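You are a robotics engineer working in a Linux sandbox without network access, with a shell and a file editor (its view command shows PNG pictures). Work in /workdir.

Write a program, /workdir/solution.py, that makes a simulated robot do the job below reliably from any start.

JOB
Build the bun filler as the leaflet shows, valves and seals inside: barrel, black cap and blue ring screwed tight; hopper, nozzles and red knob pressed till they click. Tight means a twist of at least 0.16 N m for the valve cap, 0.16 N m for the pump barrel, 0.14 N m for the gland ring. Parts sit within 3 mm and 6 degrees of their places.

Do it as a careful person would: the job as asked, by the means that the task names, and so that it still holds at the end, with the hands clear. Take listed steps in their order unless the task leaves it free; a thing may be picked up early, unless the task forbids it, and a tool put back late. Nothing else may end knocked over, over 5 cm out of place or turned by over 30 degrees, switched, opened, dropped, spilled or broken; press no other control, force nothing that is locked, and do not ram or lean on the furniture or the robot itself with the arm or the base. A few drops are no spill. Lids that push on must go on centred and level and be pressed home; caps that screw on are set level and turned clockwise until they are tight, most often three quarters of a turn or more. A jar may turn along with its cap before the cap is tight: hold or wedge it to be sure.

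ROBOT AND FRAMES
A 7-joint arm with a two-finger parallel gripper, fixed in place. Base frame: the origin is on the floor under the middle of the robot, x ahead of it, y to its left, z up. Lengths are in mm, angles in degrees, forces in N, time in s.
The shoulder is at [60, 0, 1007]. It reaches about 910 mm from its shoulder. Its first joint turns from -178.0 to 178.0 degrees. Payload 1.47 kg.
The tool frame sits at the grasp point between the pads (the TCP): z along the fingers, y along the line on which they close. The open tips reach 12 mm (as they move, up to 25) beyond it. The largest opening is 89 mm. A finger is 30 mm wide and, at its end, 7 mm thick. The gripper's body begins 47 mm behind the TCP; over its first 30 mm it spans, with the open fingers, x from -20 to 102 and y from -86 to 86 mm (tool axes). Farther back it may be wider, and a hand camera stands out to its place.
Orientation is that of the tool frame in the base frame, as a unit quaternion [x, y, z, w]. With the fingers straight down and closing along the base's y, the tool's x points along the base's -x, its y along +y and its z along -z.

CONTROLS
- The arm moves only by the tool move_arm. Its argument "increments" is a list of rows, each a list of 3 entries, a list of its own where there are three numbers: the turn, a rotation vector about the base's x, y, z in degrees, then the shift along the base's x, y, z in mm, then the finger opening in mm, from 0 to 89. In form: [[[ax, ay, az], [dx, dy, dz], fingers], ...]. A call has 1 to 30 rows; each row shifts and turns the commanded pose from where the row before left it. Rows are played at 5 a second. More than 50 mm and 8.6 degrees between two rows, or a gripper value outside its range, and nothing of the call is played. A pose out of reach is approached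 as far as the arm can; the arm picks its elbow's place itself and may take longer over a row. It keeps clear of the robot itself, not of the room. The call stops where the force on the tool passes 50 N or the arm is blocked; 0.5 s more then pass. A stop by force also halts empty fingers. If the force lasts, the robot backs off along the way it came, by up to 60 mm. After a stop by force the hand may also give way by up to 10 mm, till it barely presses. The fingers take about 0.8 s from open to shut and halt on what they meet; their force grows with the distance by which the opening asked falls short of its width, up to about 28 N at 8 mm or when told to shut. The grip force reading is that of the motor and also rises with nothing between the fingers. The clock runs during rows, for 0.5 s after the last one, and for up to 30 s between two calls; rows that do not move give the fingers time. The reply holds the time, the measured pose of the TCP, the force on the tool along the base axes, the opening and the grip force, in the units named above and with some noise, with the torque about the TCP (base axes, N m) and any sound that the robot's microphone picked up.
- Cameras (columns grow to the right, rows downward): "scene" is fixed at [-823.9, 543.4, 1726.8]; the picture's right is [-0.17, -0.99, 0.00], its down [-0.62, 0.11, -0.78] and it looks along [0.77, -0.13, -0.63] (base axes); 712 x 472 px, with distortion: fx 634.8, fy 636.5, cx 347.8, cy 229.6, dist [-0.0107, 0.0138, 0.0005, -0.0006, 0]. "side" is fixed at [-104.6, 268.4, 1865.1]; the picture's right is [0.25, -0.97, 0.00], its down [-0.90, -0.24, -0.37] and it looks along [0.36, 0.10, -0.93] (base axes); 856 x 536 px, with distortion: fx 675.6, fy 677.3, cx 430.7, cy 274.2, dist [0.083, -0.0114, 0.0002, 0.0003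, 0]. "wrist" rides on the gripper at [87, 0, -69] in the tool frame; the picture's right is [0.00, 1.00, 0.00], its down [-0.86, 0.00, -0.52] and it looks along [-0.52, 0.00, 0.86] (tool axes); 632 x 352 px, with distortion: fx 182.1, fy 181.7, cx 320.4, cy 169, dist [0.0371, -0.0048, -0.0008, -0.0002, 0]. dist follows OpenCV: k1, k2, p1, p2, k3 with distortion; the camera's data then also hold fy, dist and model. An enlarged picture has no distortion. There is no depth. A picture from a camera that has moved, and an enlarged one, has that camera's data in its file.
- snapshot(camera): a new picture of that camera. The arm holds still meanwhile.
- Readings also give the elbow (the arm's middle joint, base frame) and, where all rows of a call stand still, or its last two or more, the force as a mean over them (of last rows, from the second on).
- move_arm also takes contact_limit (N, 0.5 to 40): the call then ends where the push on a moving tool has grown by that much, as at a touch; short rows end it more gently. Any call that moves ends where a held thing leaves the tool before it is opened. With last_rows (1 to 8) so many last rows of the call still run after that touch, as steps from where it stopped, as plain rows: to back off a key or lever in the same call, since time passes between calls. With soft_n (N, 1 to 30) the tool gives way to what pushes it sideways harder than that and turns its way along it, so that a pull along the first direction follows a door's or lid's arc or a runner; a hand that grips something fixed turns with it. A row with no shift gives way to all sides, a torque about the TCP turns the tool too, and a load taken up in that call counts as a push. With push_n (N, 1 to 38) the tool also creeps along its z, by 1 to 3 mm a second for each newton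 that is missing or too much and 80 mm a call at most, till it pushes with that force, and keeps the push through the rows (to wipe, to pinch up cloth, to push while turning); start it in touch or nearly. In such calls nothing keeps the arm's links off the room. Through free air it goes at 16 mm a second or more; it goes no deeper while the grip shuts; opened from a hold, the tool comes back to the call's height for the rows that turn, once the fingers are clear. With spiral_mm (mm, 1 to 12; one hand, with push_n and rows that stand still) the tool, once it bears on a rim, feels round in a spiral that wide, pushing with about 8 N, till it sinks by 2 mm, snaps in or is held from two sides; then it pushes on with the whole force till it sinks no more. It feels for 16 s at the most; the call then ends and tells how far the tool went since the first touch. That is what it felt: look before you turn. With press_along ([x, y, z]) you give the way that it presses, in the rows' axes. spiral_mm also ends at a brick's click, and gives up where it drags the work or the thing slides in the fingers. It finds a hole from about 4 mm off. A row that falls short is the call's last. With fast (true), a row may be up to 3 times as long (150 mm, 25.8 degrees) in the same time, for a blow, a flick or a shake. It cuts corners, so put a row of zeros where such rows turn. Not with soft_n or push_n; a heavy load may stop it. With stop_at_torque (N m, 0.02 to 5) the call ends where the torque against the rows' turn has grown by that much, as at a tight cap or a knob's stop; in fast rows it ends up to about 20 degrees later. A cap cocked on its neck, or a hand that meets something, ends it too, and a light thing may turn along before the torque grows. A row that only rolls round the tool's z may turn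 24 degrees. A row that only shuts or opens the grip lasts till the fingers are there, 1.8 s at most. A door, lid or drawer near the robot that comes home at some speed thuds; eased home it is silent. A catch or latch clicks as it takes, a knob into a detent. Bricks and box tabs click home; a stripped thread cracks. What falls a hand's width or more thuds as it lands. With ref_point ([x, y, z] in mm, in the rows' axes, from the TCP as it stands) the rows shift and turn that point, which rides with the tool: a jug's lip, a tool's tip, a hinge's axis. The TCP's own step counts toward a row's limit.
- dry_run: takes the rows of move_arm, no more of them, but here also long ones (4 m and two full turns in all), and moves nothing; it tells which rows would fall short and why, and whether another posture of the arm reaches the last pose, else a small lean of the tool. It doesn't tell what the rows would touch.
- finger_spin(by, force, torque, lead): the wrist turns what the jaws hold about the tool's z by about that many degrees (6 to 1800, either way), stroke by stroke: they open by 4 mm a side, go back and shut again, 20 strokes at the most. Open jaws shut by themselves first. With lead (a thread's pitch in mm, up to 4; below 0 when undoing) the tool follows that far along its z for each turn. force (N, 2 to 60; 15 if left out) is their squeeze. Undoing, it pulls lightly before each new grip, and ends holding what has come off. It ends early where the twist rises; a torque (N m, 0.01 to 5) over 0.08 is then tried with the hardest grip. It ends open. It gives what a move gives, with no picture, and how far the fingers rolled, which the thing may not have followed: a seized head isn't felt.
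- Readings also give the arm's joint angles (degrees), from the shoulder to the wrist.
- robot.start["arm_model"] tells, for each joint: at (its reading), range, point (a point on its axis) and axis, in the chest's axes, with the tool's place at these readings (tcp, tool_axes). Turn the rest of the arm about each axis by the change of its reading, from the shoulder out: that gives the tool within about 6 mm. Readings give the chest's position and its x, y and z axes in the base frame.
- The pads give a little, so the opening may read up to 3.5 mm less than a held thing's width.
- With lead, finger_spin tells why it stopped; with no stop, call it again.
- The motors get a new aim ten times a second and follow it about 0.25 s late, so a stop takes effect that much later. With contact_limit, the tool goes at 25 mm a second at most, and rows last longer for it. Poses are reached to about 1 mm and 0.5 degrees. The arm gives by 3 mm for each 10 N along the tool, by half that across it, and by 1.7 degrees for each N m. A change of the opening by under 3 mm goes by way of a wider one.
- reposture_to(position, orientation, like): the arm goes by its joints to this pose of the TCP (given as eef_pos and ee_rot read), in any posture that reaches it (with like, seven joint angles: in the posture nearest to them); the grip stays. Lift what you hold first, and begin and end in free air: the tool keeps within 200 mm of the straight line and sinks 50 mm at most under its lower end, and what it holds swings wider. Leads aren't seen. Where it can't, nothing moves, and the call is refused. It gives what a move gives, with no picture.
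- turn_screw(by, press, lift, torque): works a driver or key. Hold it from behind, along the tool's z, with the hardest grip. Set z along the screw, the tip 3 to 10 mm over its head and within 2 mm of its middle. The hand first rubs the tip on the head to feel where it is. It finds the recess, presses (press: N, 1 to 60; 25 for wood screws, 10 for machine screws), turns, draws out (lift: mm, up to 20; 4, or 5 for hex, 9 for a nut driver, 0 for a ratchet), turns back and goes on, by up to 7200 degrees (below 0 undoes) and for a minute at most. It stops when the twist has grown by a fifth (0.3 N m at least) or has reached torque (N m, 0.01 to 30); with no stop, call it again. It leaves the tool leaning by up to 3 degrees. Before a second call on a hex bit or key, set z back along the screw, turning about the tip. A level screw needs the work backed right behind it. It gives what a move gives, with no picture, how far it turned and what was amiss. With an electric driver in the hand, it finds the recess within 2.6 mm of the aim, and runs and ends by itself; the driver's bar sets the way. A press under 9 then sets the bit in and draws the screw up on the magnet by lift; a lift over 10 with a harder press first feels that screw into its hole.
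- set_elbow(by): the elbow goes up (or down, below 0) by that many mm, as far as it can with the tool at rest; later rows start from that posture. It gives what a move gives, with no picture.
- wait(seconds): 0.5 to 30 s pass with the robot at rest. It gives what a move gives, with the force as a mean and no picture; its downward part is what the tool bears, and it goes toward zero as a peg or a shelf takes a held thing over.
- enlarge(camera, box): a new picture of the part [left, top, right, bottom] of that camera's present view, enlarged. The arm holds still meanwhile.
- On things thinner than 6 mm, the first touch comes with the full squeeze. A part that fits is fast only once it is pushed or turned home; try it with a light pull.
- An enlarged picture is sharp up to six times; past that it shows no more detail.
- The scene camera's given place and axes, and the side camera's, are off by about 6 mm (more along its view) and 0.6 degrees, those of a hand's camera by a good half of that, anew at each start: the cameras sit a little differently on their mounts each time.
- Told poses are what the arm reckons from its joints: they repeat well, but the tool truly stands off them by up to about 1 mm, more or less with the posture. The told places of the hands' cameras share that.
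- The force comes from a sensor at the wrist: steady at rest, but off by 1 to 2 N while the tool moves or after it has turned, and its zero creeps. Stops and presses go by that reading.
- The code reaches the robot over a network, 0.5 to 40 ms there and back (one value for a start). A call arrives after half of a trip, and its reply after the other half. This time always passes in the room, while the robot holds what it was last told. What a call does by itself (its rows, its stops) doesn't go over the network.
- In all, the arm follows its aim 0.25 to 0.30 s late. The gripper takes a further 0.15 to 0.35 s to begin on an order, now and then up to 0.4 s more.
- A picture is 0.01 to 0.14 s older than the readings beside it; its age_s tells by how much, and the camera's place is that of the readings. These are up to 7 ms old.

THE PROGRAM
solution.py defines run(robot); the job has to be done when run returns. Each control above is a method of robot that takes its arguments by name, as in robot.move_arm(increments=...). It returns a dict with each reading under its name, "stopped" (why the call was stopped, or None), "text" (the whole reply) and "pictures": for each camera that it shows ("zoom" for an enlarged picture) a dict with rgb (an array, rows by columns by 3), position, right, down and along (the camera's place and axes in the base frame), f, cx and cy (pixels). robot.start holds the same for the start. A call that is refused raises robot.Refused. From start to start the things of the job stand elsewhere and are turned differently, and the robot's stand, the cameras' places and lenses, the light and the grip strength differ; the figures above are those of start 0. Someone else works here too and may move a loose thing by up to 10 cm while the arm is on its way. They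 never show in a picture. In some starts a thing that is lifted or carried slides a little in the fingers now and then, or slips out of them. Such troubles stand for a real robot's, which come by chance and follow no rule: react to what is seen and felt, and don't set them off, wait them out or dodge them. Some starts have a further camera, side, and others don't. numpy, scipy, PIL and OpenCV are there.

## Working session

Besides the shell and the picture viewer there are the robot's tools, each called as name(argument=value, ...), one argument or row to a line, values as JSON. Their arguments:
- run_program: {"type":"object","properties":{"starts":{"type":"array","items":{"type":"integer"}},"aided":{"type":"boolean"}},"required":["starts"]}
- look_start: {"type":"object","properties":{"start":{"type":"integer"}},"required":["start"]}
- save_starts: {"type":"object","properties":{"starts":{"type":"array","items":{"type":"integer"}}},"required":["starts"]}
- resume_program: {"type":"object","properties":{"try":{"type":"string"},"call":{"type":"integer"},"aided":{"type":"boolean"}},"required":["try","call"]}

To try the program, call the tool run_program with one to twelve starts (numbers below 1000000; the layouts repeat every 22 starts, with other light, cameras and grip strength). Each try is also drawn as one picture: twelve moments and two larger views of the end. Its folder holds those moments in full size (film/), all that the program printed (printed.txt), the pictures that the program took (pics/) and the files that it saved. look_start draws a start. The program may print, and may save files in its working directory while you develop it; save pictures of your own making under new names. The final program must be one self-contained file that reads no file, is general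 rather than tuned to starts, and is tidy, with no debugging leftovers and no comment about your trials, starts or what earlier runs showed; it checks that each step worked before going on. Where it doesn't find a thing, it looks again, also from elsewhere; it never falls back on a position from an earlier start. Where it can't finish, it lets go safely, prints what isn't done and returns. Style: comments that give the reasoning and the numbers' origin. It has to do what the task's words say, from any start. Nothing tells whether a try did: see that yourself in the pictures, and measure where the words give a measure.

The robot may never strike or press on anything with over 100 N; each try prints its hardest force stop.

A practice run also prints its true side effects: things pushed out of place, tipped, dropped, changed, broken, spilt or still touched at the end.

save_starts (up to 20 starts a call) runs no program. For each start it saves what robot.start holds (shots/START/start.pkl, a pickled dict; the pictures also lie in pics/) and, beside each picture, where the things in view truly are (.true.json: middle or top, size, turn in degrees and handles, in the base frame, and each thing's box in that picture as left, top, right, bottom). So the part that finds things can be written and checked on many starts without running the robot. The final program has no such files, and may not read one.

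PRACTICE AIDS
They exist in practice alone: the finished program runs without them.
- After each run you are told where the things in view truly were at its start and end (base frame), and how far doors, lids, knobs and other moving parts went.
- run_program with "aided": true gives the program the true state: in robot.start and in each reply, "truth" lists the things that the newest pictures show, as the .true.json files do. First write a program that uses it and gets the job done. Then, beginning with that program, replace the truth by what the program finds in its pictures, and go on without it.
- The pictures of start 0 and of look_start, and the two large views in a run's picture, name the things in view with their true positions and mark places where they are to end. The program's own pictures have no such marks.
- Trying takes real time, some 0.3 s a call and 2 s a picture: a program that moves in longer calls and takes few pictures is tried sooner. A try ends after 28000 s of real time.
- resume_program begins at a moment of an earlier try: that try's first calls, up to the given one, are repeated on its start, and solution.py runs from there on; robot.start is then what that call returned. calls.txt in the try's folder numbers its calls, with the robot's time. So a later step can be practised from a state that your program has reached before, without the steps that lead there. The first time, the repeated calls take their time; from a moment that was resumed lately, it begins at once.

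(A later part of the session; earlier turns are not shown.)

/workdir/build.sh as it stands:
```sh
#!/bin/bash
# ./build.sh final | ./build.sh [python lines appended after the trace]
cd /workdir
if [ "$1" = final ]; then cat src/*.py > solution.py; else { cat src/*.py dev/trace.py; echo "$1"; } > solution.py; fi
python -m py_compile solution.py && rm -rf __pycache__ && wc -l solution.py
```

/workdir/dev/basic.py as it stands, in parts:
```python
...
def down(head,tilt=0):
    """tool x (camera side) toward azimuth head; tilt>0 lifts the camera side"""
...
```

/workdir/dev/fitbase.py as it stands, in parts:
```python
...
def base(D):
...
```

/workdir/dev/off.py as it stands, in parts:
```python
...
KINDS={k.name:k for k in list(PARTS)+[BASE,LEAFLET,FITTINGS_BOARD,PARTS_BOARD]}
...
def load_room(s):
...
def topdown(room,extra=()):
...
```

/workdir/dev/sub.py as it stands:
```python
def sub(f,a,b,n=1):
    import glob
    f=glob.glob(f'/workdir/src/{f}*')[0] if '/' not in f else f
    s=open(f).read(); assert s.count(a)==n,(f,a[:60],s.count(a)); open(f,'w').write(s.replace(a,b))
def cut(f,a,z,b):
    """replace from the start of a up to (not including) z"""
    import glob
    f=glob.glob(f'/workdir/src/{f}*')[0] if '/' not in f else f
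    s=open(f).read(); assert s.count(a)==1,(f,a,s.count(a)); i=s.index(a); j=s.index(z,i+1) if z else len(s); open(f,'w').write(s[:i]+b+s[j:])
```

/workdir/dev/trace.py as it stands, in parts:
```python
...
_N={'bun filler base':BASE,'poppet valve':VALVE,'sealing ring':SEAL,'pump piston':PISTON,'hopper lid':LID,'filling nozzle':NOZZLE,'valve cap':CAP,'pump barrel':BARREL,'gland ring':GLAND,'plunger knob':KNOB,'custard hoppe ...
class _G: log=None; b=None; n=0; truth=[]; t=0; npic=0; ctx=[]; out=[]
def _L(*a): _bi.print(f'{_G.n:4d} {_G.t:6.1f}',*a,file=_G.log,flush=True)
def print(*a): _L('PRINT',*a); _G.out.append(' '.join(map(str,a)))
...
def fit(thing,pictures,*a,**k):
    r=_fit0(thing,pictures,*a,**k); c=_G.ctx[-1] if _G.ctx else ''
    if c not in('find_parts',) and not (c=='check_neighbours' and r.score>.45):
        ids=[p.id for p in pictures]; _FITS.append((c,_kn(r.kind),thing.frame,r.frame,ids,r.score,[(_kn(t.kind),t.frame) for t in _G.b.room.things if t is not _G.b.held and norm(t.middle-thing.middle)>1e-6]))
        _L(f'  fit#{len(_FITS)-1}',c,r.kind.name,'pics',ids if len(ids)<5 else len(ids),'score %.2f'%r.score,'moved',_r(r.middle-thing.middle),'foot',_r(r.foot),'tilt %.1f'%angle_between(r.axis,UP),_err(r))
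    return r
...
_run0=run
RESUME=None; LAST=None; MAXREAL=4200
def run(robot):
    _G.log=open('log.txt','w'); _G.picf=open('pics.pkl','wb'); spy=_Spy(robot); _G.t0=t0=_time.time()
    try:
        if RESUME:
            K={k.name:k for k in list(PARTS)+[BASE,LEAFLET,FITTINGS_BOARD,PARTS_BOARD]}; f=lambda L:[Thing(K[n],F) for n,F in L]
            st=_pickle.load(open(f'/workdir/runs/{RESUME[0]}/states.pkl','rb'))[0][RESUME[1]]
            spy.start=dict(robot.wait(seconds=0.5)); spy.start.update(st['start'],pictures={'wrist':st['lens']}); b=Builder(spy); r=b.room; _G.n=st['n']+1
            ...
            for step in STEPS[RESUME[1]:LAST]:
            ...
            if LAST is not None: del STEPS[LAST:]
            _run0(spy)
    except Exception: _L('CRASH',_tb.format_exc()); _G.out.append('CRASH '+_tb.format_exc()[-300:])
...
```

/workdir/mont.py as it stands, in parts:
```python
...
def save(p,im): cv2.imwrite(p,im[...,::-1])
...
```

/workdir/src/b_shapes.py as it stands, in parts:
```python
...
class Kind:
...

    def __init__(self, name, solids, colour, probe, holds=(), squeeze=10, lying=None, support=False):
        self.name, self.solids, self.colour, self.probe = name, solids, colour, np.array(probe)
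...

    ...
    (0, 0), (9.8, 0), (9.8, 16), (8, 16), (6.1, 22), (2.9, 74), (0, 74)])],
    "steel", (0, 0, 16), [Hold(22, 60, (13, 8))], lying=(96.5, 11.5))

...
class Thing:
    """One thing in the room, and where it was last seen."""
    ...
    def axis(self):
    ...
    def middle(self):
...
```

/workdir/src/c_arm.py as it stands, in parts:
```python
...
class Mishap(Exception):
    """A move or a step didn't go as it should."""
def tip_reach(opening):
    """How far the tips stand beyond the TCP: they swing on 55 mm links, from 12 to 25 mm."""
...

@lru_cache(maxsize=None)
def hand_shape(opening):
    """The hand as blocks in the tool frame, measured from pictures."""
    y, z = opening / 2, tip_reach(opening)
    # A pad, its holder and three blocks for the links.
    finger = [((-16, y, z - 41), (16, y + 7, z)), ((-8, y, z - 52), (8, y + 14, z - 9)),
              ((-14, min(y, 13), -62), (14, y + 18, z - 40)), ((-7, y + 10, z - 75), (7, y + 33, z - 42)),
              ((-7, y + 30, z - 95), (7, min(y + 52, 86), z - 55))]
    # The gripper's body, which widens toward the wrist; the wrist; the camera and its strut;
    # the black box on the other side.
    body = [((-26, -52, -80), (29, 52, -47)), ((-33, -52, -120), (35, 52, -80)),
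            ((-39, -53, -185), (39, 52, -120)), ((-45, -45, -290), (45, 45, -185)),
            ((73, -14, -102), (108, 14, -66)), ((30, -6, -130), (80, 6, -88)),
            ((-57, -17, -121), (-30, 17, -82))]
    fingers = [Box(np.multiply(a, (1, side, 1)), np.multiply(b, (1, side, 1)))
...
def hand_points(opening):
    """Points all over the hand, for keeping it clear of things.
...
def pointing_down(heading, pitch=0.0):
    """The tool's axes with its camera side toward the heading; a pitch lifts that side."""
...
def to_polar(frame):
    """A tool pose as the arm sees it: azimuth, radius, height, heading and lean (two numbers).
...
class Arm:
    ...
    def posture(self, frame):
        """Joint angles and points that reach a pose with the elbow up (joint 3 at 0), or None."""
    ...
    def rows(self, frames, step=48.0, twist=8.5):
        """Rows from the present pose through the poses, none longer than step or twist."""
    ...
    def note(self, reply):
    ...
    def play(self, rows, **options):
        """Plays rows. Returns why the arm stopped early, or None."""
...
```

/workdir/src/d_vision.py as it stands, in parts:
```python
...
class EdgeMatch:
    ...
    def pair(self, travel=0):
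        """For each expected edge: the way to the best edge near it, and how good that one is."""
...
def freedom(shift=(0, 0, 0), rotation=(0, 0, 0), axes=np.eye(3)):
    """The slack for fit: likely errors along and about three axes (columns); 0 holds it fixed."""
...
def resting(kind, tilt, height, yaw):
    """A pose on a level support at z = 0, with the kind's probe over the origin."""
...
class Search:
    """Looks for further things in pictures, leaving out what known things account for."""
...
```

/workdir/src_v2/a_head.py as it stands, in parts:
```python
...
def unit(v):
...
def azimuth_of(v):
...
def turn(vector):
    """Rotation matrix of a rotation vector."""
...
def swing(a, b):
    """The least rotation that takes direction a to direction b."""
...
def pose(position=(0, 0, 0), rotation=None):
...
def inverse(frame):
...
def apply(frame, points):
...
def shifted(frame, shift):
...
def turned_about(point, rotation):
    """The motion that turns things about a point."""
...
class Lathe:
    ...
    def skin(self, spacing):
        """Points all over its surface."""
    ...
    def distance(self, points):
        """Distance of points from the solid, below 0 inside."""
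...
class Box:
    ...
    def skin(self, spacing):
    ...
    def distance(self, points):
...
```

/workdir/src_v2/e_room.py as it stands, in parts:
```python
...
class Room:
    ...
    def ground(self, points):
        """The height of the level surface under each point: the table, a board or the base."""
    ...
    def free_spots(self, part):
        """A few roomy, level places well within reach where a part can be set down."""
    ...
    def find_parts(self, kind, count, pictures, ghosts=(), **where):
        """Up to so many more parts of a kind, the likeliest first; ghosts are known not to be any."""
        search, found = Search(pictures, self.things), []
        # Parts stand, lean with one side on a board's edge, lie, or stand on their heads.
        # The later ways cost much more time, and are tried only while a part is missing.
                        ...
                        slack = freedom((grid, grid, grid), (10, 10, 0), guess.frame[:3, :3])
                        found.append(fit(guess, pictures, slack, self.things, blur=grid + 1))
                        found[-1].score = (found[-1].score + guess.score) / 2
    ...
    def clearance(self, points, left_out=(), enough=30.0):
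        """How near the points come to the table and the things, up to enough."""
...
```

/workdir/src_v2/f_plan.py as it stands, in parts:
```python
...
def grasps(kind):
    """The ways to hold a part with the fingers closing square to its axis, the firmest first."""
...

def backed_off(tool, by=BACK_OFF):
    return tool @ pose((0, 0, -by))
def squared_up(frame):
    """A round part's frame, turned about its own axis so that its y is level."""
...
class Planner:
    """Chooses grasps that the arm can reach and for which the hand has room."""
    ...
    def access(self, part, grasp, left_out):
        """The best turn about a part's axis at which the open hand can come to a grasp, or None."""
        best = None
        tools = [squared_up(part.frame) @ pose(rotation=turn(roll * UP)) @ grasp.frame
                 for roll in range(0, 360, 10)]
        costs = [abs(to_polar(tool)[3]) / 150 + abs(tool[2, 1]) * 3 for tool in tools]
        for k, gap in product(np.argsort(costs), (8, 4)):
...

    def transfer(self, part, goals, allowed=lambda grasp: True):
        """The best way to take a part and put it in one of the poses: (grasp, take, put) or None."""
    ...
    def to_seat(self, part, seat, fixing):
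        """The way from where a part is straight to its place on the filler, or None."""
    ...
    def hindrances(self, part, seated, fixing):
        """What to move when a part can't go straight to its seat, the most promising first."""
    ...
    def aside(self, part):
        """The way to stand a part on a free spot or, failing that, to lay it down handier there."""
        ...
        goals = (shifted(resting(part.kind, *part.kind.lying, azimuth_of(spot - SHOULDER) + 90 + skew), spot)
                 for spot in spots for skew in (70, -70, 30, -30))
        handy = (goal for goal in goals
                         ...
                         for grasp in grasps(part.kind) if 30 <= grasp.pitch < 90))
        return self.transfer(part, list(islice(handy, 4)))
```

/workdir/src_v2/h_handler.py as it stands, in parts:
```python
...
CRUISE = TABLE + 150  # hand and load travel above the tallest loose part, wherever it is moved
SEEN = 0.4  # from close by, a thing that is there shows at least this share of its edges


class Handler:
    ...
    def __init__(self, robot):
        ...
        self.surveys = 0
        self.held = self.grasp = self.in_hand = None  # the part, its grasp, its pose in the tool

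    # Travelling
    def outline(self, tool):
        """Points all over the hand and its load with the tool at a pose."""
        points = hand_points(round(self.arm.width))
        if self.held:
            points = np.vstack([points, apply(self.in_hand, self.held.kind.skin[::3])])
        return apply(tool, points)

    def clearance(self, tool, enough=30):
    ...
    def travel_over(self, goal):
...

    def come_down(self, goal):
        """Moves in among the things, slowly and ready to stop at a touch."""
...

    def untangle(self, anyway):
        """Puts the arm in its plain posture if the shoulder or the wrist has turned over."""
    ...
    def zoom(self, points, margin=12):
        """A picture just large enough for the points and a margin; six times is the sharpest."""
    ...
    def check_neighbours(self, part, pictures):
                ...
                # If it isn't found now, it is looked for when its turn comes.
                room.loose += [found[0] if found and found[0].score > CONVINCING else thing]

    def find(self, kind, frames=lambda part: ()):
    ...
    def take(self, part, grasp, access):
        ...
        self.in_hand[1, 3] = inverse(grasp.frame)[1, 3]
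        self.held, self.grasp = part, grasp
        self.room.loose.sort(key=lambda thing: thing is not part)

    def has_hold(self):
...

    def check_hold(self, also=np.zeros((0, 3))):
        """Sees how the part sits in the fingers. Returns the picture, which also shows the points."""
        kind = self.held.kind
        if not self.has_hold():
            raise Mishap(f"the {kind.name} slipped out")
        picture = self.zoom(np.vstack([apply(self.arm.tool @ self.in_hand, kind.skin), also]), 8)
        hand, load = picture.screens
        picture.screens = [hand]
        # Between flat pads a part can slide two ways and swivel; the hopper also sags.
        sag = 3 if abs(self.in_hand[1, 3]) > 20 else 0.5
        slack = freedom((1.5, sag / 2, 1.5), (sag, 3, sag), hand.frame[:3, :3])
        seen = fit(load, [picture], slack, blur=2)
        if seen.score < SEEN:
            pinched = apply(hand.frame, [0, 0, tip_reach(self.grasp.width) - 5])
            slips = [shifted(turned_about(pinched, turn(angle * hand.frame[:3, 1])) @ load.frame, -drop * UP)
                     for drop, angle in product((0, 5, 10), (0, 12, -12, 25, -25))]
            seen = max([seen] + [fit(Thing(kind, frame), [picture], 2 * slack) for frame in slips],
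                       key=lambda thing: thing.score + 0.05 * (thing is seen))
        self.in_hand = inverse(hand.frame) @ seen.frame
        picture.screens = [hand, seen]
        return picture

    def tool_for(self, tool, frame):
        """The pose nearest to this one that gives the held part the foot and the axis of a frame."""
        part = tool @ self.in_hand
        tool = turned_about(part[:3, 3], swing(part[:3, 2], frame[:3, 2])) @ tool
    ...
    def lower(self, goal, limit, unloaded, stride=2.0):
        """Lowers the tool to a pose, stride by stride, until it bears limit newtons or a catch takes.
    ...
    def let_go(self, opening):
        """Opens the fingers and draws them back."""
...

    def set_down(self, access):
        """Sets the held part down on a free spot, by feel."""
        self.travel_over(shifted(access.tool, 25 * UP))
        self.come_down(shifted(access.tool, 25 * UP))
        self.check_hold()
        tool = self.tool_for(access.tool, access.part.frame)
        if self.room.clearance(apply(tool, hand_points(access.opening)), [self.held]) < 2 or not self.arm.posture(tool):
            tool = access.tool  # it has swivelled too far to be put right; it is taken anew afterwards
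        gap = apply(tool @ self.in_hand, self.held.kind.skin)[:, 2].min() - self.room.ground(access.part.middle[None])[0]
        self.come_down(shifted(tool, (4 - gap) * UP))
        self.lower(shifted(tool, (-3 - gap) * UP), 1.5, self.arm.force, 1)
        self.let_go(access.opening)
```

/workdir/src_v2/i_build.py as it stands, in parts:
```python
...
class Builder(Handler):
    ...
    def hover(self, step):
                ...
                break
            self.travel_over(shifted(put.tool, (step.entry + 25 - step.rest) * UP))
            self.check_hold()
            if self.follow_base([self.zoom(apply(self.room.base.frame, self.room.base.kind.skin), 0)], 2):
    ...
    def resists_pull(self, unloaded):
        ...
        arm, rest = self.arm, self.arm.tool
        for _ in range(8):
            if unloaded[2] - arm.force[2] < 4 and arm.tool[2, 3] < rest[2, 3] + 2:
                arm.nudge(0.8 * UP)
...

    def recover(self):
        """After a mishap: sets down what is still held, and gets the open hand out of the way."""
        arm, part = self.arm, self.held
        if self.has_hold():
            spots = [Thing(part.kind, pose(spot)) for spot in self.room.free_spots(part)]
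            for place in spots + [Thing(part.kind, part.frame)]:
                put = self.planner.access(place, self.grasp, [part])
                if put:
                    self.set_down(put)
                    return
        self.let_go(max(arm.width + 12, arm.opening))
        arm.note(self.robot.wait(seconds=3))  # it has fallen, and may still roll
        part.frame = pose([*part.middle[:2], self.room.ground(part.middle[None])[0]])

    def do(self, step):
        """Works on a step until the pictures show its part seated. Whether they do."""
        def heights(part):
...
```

View /tmp/m.jpg

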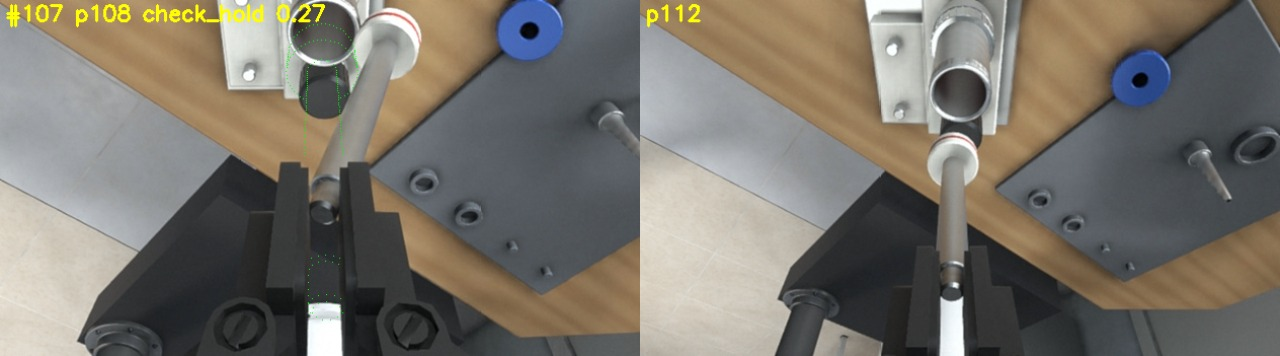

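```bash
cd /workdir && python - <<'E'
exec(open('dev/sub.py').read())
sub('h_','''SEEN = 0.4  # from close by, a thing that is there shows at least this share of its edges
''','''SEEN = 0.4  # from close by, a thing that is there shows at least this share of its edges
SLIDE = 27.0  # the longest hold is 31 mm, so a part can slide this far and still be held
''')
sub('h_','''        self.held = self.grasp = self.in_hand = None  # the part, its grasp, its pose in the tool
''','''        self.held = self.grasp = None  # the part in the fingers, and how it was to be held
        self.gripped = self.in_hand = None  # its pose in the tool frame: at first, and as last seen
''')
sub('h_','''        """Points all over the hand and its load with the tool at a pose."""
        points = hand_points(round(self.arm.width))
        if self.held:
            points = np.vstack([points, apply(self.in_hand, self.held.kind.skin[::3])])
        return apply(tool, points)
''','''        """Points all over the hand and its load with the tool at a pose."""
        points = hand_points(round(self.arm.width))
        if self.held:  # with the 20 mm that a route keeps anyway, this allows for any slide
            points = np.vstack([points, apply(self.in_hand, self.held.kind.skin[::3]) - 10 * tool[2, :3]])
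        return apply(tool, points)
''')
sub('h_','''        self.held, self.grasp = part, grasp
''','''        self.held, self.grasp, self.gripped = part, grasp, self.in_hand
''')
cut('h_','    def check_hold(','    def tool_for(','''    def check_hold(self, also=np.zeros((0, 3))):
        """Sees how the part sits in the fingers. Returns the picture, which also shows the points."""
        part = self.held
        if not self.has_hold():
            raise Mishap(f"the {part.kind.name} slipped out")
        picture = self.zoom(np.vstack([apply(self.arm.tool @ self.in_hand, part.kind.skin), also]), 16)
        hand, load = picture.screens
        picture.screens = [hand]
        # Between flat pads a part can slide two ways and swivel; pinched by its wall it also sags.
        sag = 3 if abs(self.in_hand[1, 3]) > 20 else 0.5
        slack = freedom((1.5, sag / 2, 1.5), (sag, 3, sag), hand.frame[:3, :3])
        seen = fit(load, [picture], slack, blur=2)
        # Slid along itself a long part still matches half its edges, so every slide is tried.
        pinched = apply(hand.frame, [0, 0, tip_reach(self.grasp.width) - 5])
        slips = [turned_about(pinched, turn(angle * hand.frame[:3, 1])) @ shifted(hand.frame @ self.gripped, -way * UP)
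                 for way in np.arange(0, min(part.kind.height, SLIDE), 5) for angle in (0, 9, -9, 18, -18)]
        slipped = max((fit(Thing(part.kind, frame), [picture], 2 * slack, blur=3) for frame in slips),
                      key=lambda thing: thing.score)
        if slipped.score > seen.score + 0.07:
            seen = slipped
        self.in_hand, part.score = inverse(hand.frame) @ seen.frame, seen.score
        picture.screens = [hand, seen]
        return picture

''')
cut('h_','    def come_down(','    def untangle(','''    def approach(self, goal):
        """Moves in among the things, slowly and ready to stop at a touch. Whether it got there."""
        arm, back = self.arm, (self.arm.tool - goal)[:3, 3]
        # Stopped from full speed the hand would run on a little, so the last rows grow shorter.
        frames = [shifted(goal, left * unit(back)) for left in (4, 1, 0) if left <= norm(back)]
        return not arm.play(arm.rows(frames, 5) + [arm.row()], contact_limit=6)

    def come_down(self, goal):
        if not self.approach(goal):
            raise Mishap("the hand has met something on its way down")

''')
cut('h_','    def set_down(',None,'''    def set_down(self, access):
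        """Sets the held part down on a free spot, by feel: it is let go wherever it touches."""
        part, above = self.held, shifted(access.tool, (SLIDE + 8) * UP)
        self.travel_over(above)
        if self.approach(above):
            self.check_hold()
            tool = self.tool_for(access.tool, access.part.frame)
            if self.room.clearance(apply(tool, hand_points(access.opening)), [part]) < 2 or not self.arm.posture(tool):
                tool = access.tool  # it has swivelled too far to be put right; it is taken anew afterwards
            gap = apply(tool @ self.in_hand, part.kind.skin)[:, 2].min() - self.room.ground(access.part.middle[None])[0]
            if self.approach(shifted(tool, (4 - gap) * UP)):
                self.lower(shifted(tool, (-3 - gap) * UP), 1.5, self.arm.force, 1)
        self.let_go(access.opening)
''')
sub('i_','''            self.travel_over(shifted(put.tool, (step.entry + 25 - step.rest) * UP))
''','''            self.travel_over(shifted(put.tool, (step.entry + SLIDE + 8 - step.rest) * UP))
''')
sub('b_','holds=(), squeeze=10,','holds=(), squeeze=13,')
sub('e_','''        search, found = Search(pictures, self.things), []
''','''        # A doubtful find of another kind must not hide this one.
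        sure = [thing for thing in self.things
                if thing not in self.loose or thing.kind is kind or thing.score > CONVINCING]
        search, found = Search(pictures, sure), []
''')
sub('e_','found.append(fit(guess, pictures, slack, self.things, blur=grid + 1))','found.append(fit(guess, pictures, slack, sure, blur=grid + 1))')
E
cat > dev/test_reach.py <<'E'
exec(open('/workdir/dev/off.py').read())
room,arm,_=load_room(46); room.loose=[]; room.furniture=[]; room.base=None; pl=Planner(arm,room)
def ok(kind,r,rest):
    part=Thing(kind,shifted(rest,[60+r,0,740])); room.loose=[part]
    goal=shifted(rest,[600,0,740]) if rest[2,2]<.9 else pose((600,0,740))
    for g in grasps(kind):
        if (g.pitch<90 or rest[2,2]<.9) and pl.access(part,g,[part]) and pl.access(Thing(kind,goal),g,[part]): return g
for kind in PARTS:
    out=[]
    for rest in [np.eye(4)]+[resting(kind,*kind.lying,y) for y in (0,90,270) if kind.lying and len(sys.argv)>1]:
        lo,hi=700,1000
        while hi-lo>4:
            m=(lo+hi)/2; g=ok(kind,m,rest)
            if g: lo,G=m,g
            else: hi=m
        out.append(f'{lo:.0f} p{G.pitch}')
    print(kind.name,len(grasps(kind)),out,'near',[r for r in (120,150,180,210,250) if ok(kind,r,np.eye(4))][:1],flush=True)
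E
time python dev/test_reach.py
```

```text
hopper 79 ['899 p50'] near [120]
lid 42 ['892 p68'] near [120]
blue ring 136 ['885 p68'] near [120]
red knob 136 ['888 p68'] near [120]
seal 146 ['798 p20'] near [180]
barrel 95 ['904 p68'] near [120]
piston 86 ['909 p68'] near [120]
valve 85 ['895 p68'] near [120]
black cap 117 ['890 p68'] near [120]
nozzle 95 ['897 p68'] near [120]
real	2m11.744s
user	2m11.640s
sys	0m0.076s
```

```bash
cd /workdir && python - <<'E'
exec(open('dev/sub.py').read())
sub('f_','''

@lru_cache(maxsize=None)
def grasps(kind):
    """The ways to hold a part with the fingers closing square to its axis, the firmest first."""
    ways = []
''','''
# Taken by its flange, a lying hopper would swing mouth down. In this grasp, from the foot's
# side, the pads' edges lie under its cone, 25 mm from the flange, and prop it.
CRADLE = Grasp(20, 110, 44.6, pose(12.7 * UP, pointing_down(0, 110)) @ pose((8.5, 0, 19 - tip_reach(44.6))))


@lru_cache(maxsize=None)
def grasps(kind):
    """The ways to hold a part with the fingers closing square to its axis, the firmest first."""
    ways = [CRADLE] * (kind is HOPPER)
''')
sub('f_','''def backed_off(''','''def steady(grasp, part):
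    """Whether a grasp holds a part against its weight. Only the hopper is heavy enough to swing."""
    by_flange = part.kind is HOPPER and grasp.width == CRADLE.width
    return not by_flange or (grasp is CRADLE) == (part.axis[2] < 0.95)


def backed_off(''')
sub('f_','''        best = None
        tools = [squared_up(part.frame) @ pose(rotation=turn(roll * UP)) @ grasp.frame
                 for roll in range(0, 360, 10)]
''','''        best = None
        tools = [squared_up(part.frame) @ pose(rotation=turn(roll * UP)) @ grasp.frame
                 for roll in range(0, 360, 10) if steady(grasp, part)]
''')
E
cat dev/test_plan.py
```

```text
exec(open('/workdir/dev/off.py').read())
t0=time.time(); print({k.name:len(grasps(k)) for k in PARTS},time.time()-t0)
for s in map(int,sys.argv[1:]):
    room,arm,_=load_room(s); pl=Planner(arm,room); out=[]; T0=time.time()
    for st in STEPS:
        part=[t for t in room.loose if t.kind is st.kind][0]; o=st.kind.name.split()[-1]; t0=time.time()
        f=lambda p:f"p{p[0].pitch}({to_polar(p[1].tool)[3]:.0f}>{to_polar(p[2].tool)[3]:.0f} c{p[0].cost+p[1].cost+p[2].cost:.1f})"
        for k in range(3):
            p=pl.to_seat(part,st)
            if p: o+=' '+f(p); break
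            p=pl.aside(part)
            if not p: o+=' FAIL'; break
            o+=' aside '+f(p); part.frame=p[2].part.frame
        else: o+=' FAIL'
        if 'aside' in o or 'FAIL' in o or p[0].pitch or p[1].cost+p[2].cost>3 or time.time()-t0>4: out.append(o+' %.0fs'%(time.time()-t0))
        room.loose.remove(part); room.mounted.append(Thing(st.kind,room.base.frame@pose((*st.port,st.seat))))
    print(s%22,' | '.join(out),round(time.time()-T0),flush=True)
```

```bash
cd /workdir && cat > dev/test_plan.py <<'E'
"""FROM=9 python dev/test_plan.py 44 45 .."""
exec(open('/workdir/dev/off.py').read())
FROM=int(os.environ.get('FROM',0))
for s in map(int,sys.argv[1:]):
    room,arm,_=load_room(s); pl=Planner(arm,room); out=[]; T0=time.time()
    for i,st in enumerate(STEPS):
        part=[t for t in room.loose if t.kind is st.kind][0]; o=st.kind.name.split()[-1]; t0=time.time()
        f=lambda p:f"p{p[0].pitch}({to_polar(p[1].tool)[3]:.0f}>{to_polar(p[2].tool)[3]:.0f} c{p[0].cost+p[1].cost+p[2].cost:.1f})"
        seat=room.base.frame@pose((*st.port,st.rest))
        if i>=FROM:
            for k in range(4):
                p=pl.to_seat(part,seat,st.fixing)
                if p: o+=' '+f(p); break
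                for th in pl.hindrances(part,Thing(st.kind,seat),st.fixing):
                    p=pl.aside(th)
                    if p: break
                if not p: o+=' FAIL'; break
                o+=' aside '+(th.kind.name+' ')*(th is not part)+f(p); th.frame=p[2].part.frame
            else: o+=' FAIL'
            if 'aside' in o or 'FAIL' in o or p[0].pitch or p[1].cost+p[2].cost>3 or time.time()-t0>8: out.append(o+' %.0fs'%(time.time()-t0))
        room.loose.remove(part); room.base.kind=KINDS[f'base{i+1}']
    print(s%22,' | '.join(out),round(time.time()-T0),flush=True)
E
python dev/test_plan.py $(seq 44 2 63) > /tmp/a.txt & python dev/test_plan.py $(seq 45 2 63) > /tmp/b.txt; wait; sort -n /tmp/a.txt /tmp/b.txt
```

```text
0 ring aside p-6(36>0 c2.2) p0(-0>-0 c0.2) 1s | knob p6(40>-0 c1.7) 0s | nozzle p6(-0>20 c3.3) 24s | nozzle aside p60(-41>112 c10.4) p0(-0>0 c0.3) 5s 35
1 valve p-30(-130>-20 c6.0) 2s | hopper aside p50(24>44 c9.3) p0(5>6 c0.1) 3s | nozzle p-6(-70>-0 c2.0) 16s 24
2 valve p6(-0>0 c1.9) 0s | hopper p-20(-132>-3 c5.6) 1s | nozzle p-6(0>-50 c1.9) 16s 22
3 valve p6(0>0 c1.7) 0s | cap aside p30(2>-30 c5.3) p0(0>-0 c0.0) 1s | seal p6(0>-0 c2.1) 0s | piston p6(0>0 c0.9) 0s | knob p6(0>0 c1.4) 0s | lid p12(0>-0 c2.1) 0s | nozzle p6(-0>20 c2.3) 21s 25
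4 valve p6(-0>-0 c1.6) 0s | hopper p30(-4>-5 c6.2) 0s | nozzle p-6(-10>-130 c2.5) 21s 26
5 cap aside p6(-0>0 c1.1) p0(-0>-0 c0.0) 0s | hopper p20(27>-5 c5.2) 1s | lid p6(38>-0 c1.5) 0s | nozzle p-6(-0>-80 c2.1) 18s 25
6 valve p12(-10>-0 c2.9) 1s | cap aside p60(34>-102 c8.9) p0(0>0 c0.0) 5s | ring aside p30(0>30 c5.4) p0(-0>0 c0.2) 6s | hopper aside p50(65>-44 c10.1) p0(5>-6 c0.1) 2s | nozzle p-6(0>-30 c1.8) 15s | nozzle p6(-20>10 c1.3) 6s 37
7 hopper aside p50(17>-64 c9.4) p0(6>6 c0.2) 2s | nozzle p-6(0>10 c1.6) 15s 22
8 barrel aside p-6(-0>-0 c2.0) p0(-0>0 c0.3) 3s | hopper p30(4>6 c6.7) 1s | nozzle p-6(-0>100 c2.5) 23s | nozzle p0(0>0 c1.0) 9s 41
9 ring aside p-6(24>-0 c2.0) p0(-0>0 c0.2) 2s | nozzle p-6(-0>-130 c2.5) 21s 27
10 valve aside p68(-45>102 c10.1) p0(-0>0 c0.3) 1s | nozzle p-20(-50>0 c2.4) 8s 14
11 barrel aside p125(5>-108 c16.3) aside p50(-106>51 c6.8) p0(0>0 c0.0) 9s | nozzle p-6(-0>-130 c2.5) 24s 40
12 barrel aside p90(50>-107 c10.3) aside p60(-106>-91 c8.1) p0(0>-0 c0.1) 5s | hopper FAIL 1s | nozzle p-6(-0>10 c1.7) 19s 29
13 hopper p20(-4>-6 c5.3) 1s | nozzle p-6(30>-40 c2.0) 18s | nozzle aside p90(-164>-108 c12.0) aside p60(-107>102 c10.6) p0(-0>-40 c0.3) 15s 37
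14 ring aside p20(8>20 c3.9) p0(0>0 c0.2) 5s | nozzle FAIL 45s | nozzle p6(0>-10 c1.1) 5s 58
15 nozzle aside p90(-49>-107 c10.3) aside p60(-106>112 c10.6) p6(-0>30 c2.3) 60s 65
16 valve p6(-0>0 c1.7) 0s | hopper p20(4>5 c4.9) 0s | lid p6(-0>0 c1.2) 0s | nozzle p30(-0>-61 c4.2) 6s 15
17 hopper p20(-4>-5 c4.8) 0s | nozzle p6(-0>30 c2.2) 23s 29
18 knob p30(15>-0 c4.3) 1s | hopper p20(16>-5 c5.0) 0s | nozzle p-6(0>-130 c2.4) 23s 29
19 barrel aside p6(0>0 c0.8) p0(0>0 c0.0) 0s | ring aside p12(-34>0 c3.3) p0(0>0 c0.2) 5s | nozzle p-6(-0>-130 c2.4) 21s 31
```

```bash
cd /workdir && python - <<'E'
exec(open('dev/sub.py').read())
cut('f_','        best = None\n        tools = [','    def transfer(','''        best = None
        tools = [squared_up(part.frame) @ pose(rotation=turn(roll * UP)) @ grasp.frame
                 for roll in range(0, 360, 10) if steady(grasp, part)]
        rolls = [abs(to_polar(tool)[3]) / 150 + abs(tool[2, 1]) * 3 for tool in tools]
        for least, tool in sorted(zip(rolls, tools), key=lambda pair: pair[0]):
            if best and least >= best.cost:
                break
            if tool[2, 2] > -0.3 or self.room.clearance(apply(tool, hand_points(round(grasp.width))), left_out, 4) < CLEAR:
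                continue
            strain = self.strain(backed_off(tool))
            if np.isinf(strain) or np.isinf(self.strain(tool)):
                continue
            way = [backed_off(tool, by) for by in (0, 12, 28, BACK_OFF)]
            way += [shifted(tool, 30 * UP), shifted(way[-1], 40 * UP), shifted(way[-1], 90 * UP)]
            for gap in (8, 4):
                opening, cost = round(grasp.width + 2 * gap), strain + abs(tool[2, 1]) * 3 + (8 - gap) / 8
                for frame in way:
                    clearance = self.room.clearance(apply(frame, hand_points(opening)), left_out, 12)
                    cost += (12 - clearance) / 20
                    if clearance < CLEAR or best and cost >= best.cost:
                        break
                else:
                    best = Access(cost, tool, opening, part)
        return best

''')
sub('b_','[Hold(22, 60, (13, 8))], lying=(96.5, 11.5))','[Hold(22, 60, (12.7, 7.8)), Hold(52, 74, (8.8, 6), handicap=1.5)],\n    lying=(96.5, 11.5))')
sub('c_','''    # the black box on the other side.
    body = [((-26, -52, -80), (29, 52, -47)), ((-33, -52, -120), (35, 52, -80)),
            ((-39, -53, -185), (39, 52, -120)), ((-45, -45, -290), (45, 45, -185)),
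            ((73, -14, -102), (108, 14, -66)), ((30, -6, -130), (80, 6, -88)),
            ((-57, -17, -121), (-30, 17, -82))]''','''    # the black box on the other side. All have 2 mm to spare for a slight lean of the hand.
    body = [((-27, -52, -80), (29, 52, -47)), ((-35, -53, -120), (35, 53, -80)),
            ((-40, -55, -185), (40, 52, -120)), ((-45, -45, -290), (45, 45, -185)),
            ((72, -15, -103), (109, 15, -65)), ((30, -8, -131), (80, 8, -88)),
            ((-59, -19, -122), (-30, 19, -81))]''')
E
FROM=11 python dev/test_plan.py 58 47 44 48 & python - <<'E'
exec(open('/workdir/dev/off.py').read())
room,arm,_=load_room(56); pl=Planner(arm,room); a=topdown(room)
room.loose=[t for t in room.loose if t.kind in (HOPPER,LID,NOZZLE)]; room.base.kind=KINDS['base9']; h=room.loose[0]
print(h.foot,h.axis); T=squared_up(h.frame)@CRADLE.frame; print(to_polar(T).round(),arm.posture(T) is not None,[room.clearance(apply(T,hand_points(w)),[h]) for w in (45,53,61)],HOPPER.solids[0].distance(apply(CRADLE.frame,hand_points(47))).min(), pl.access(h,CRADLE,[h]) is not None)
spots=room.free_spots(h); print(spots)
for spot in spots:
  for skew in (70,-70,30,-30,100,-100):
    goal=shifted(resting(HOPPER,*HOPPER.lying,azimuth_of(spot-SHOULDER)+90+skew),spot)
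    print(spot,skew,round(room.clearance(apply(goal,HOPPER.skin)+3*UP,[h],3),1),[g.pitch for g in grasps(HOPPER) if 30<=g.pitch<90 and pl.access(Thing(HOPPER,goal),g,[h])][:2],pl.access(Thing(HOPPER,goal),CRADLE,[h]) is not None)
save('/tmp/m.jpg',np.hstack([a,topdown(load_room(58)[0])]))
E
wait
```

```text
[ 81.40696011 731.00443843 755.59007644] [-0.43936811  0.77140409  0.46031662]
[ 89. 743. 771.  31.  24. -41.] True [np.float64(4.781848554332669), np.float64(4.396188172511401), np.float64(3.5669749406721847)] -0.8726022485544466 True
[array([380., 580., 740.]), array([500., 460., 740.]), array([440., 520., 740.]), array([560., 400., 740.]), array([560., 220., 748.])]
[380. 580. 740.] 70 3 [30, 30] False
[380. 580. 740.] -70 3 [30, 30] False
[380. 580. 740.] 30 3 [30, 50] False
[380. 580. 740.] -30 3 [30, 30] False
[380. 580. 740.] 100 3 [30, 30] True
[380. 580. 740.] -100 3 [30, 30] True
[500. 460. 740.] 70 3 [30, 30] False
[500. 460. 740.] -70 3 [30, 30] False
[500. 460. 740.] 30 3 [30, 30] False
[500. 460. 740.] -30 3 [30, 50] False
[500. 460. 740.] 100 3 [30, 30] True
[500. 460. 740.] -100 3 [30, 30] True
[440. 520. 740.] 70 3 [30, 30] False
[440. 520. 740.] -70 3 [30, 30] False
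[440. 520. 740.] 30 3 [30, 50] False
[440. 520. 740.] -30 3 [30, 50] False
[440. 520. 740.] 100 3 [30, 30] True
[440. 520. 740.] -100 3 [30, 30] True
[560. 400. 740.] 70 3 [30, 30] False
[560. 400. 740.] -70 3 [30, 30] False
[560. 400. 740.] 30 3 [30, 30] False
[560. 400. 740.] -30 3 [30, 30] False
[560. 400. 740.] 100 3 [30, 30] True
[560. 400. 740.] -100 3 [30, 30] False
[560. 220. 748.] 70 3 [30, 30] False
[560. 220. 748.] -70 3 [30, 30] True
[560. 220. 748.] 30 3 [30, 30] False
[560. 220. 748.] -30 3 [30, 30] False
[560. 220. 748.] 100 3 [30, 30] True
[560. 220. 748.] -100 3 [30, 30] True
14 nozzle p6(-0>-0 c5.5) 35s | nozzle p6(0>-10 c1.1) 6s 41
3 nozzle p0(0>0 c2.2) 15s 15
0 nozzle p0(0>10 c3.1) 18s | nozzle aside p60(-41>112 c10.4) p0(-0>0 c0.3) 5s 23
4 nozzle p0(-0>30 c2.4) 17s 20
```

View /tmp/m.jpg

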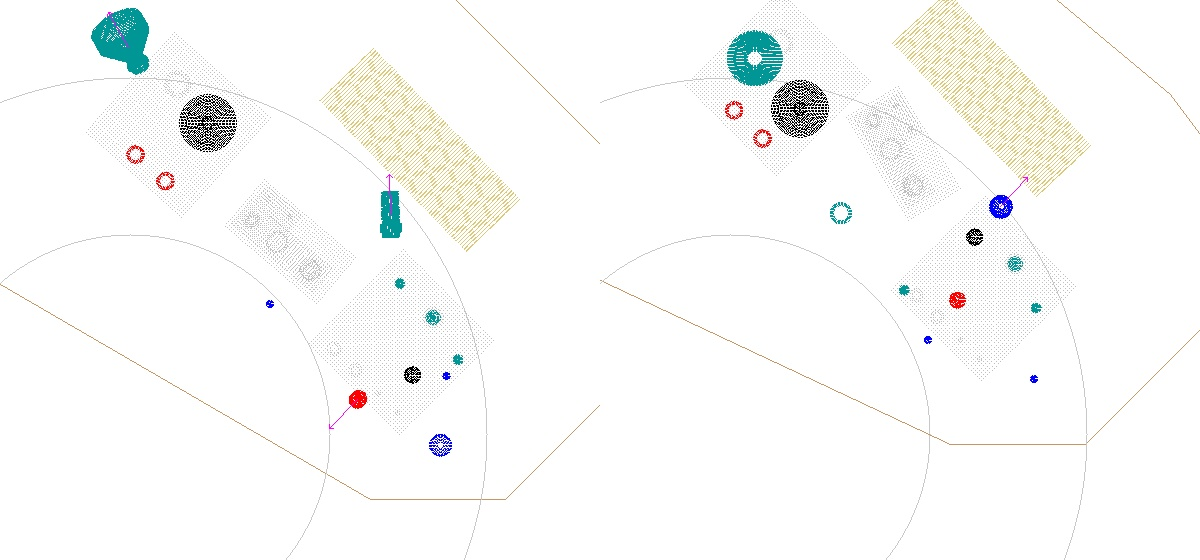

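```bash
cd /workdir && python - <<'E'
exec(open('dev/sub.py').read())
sub('f_','for skew in (70, -70, 30, -30))','for skew in (70, -70, 100, -100, 30, -30))')
sub('f_','list(islice(handy, 4))','list(islice(handy, 10))')
sub('f_','pose((8.5, 0, 19','pose((7, 0, 19')
sub('h_','''                room.loose += [found[0] if found and found[0].score > CONVINCING else thing]
''','''                room.loose += [other for other in found if other.score > CONVINCING]
''')
cut('i_','    def recover(','    def do(','''    def recover(self):
        """After a mishap: sets down what is still held, and gets the open hand out of the way."""
        arm, part = self.arm, self.held
        if self.has_hold():
            spots = [Thing(part.kind, pose(spot)) for spot in self.room.free_spots(part)]
            for place in spots + [Thing(part.kind, part.frame)]:
                put = self.planner.access(place, self.grasp, [part])
                if put:
                    self.set_down(put)
                    return
            self.approach(shifted(arm.tool, (TABLE - arm.tool[2, 3]) * UP))  # onto whatever is below
        self.let_go(max(arm.width + 12, arm.opening))
        arm.note(self.robot.wait(seconds=3))  # it has fallen, and may still roll
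        part.frame = pose([*part.middle[:2], self.room.ground(part.middle[None])[0]])

''')
sub('i_','for _ in range(8):\n            try:','for _ in range(12):\n            try:')
sub('/workdir/dev/trace.py',"RESUME=None; LAST=None;","RESUME=None; LAST=None; ONLY=None;")
sub('/workdir/dev/trace.py',"            _run0(spy)","            if ONLY: STEPS[:]=[STEPS[i] for i in ONLY]\n            _run0(spy)")
sub('/workdir/dev/trace.py',"    if c not in('find_parts',) and not (c=='check_neighbours' and r.score>.45):","""    key=(c,r.kind.name,tuple(p.id for p in pictures)); better=r.score>_G.best.get(key,-1)+.02
    if better: _G.best[key]=r.score
    if better and c not in('find_parts',) and not (c=='check_neighbours' and r.score>.45):""")
sub('/workdir/dev/trace.py',"class _G: log=None;","class _G: best={}; log=None;")
E
FROM=9 python dev/test_plan.py 56; ./build.sh "ONLY=[9,10,11,12]; MAXREAL=2400
_su=suits
def suits(g,f): return _su(g,f) and not (9<g.width<13 and _G.step=='first nozzle')
_do1=Builder.do
def _do2(s,st): _G.step=st.name; return _do1(s,st)
Builder.do=_do2"
```

```text
12 hopper aside p110(31>-83 c23.3) p20(-74>6 c5.7) 4s | nozzle p-6(-0>10 c1.7) 11s 18
1937 solution.py
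```

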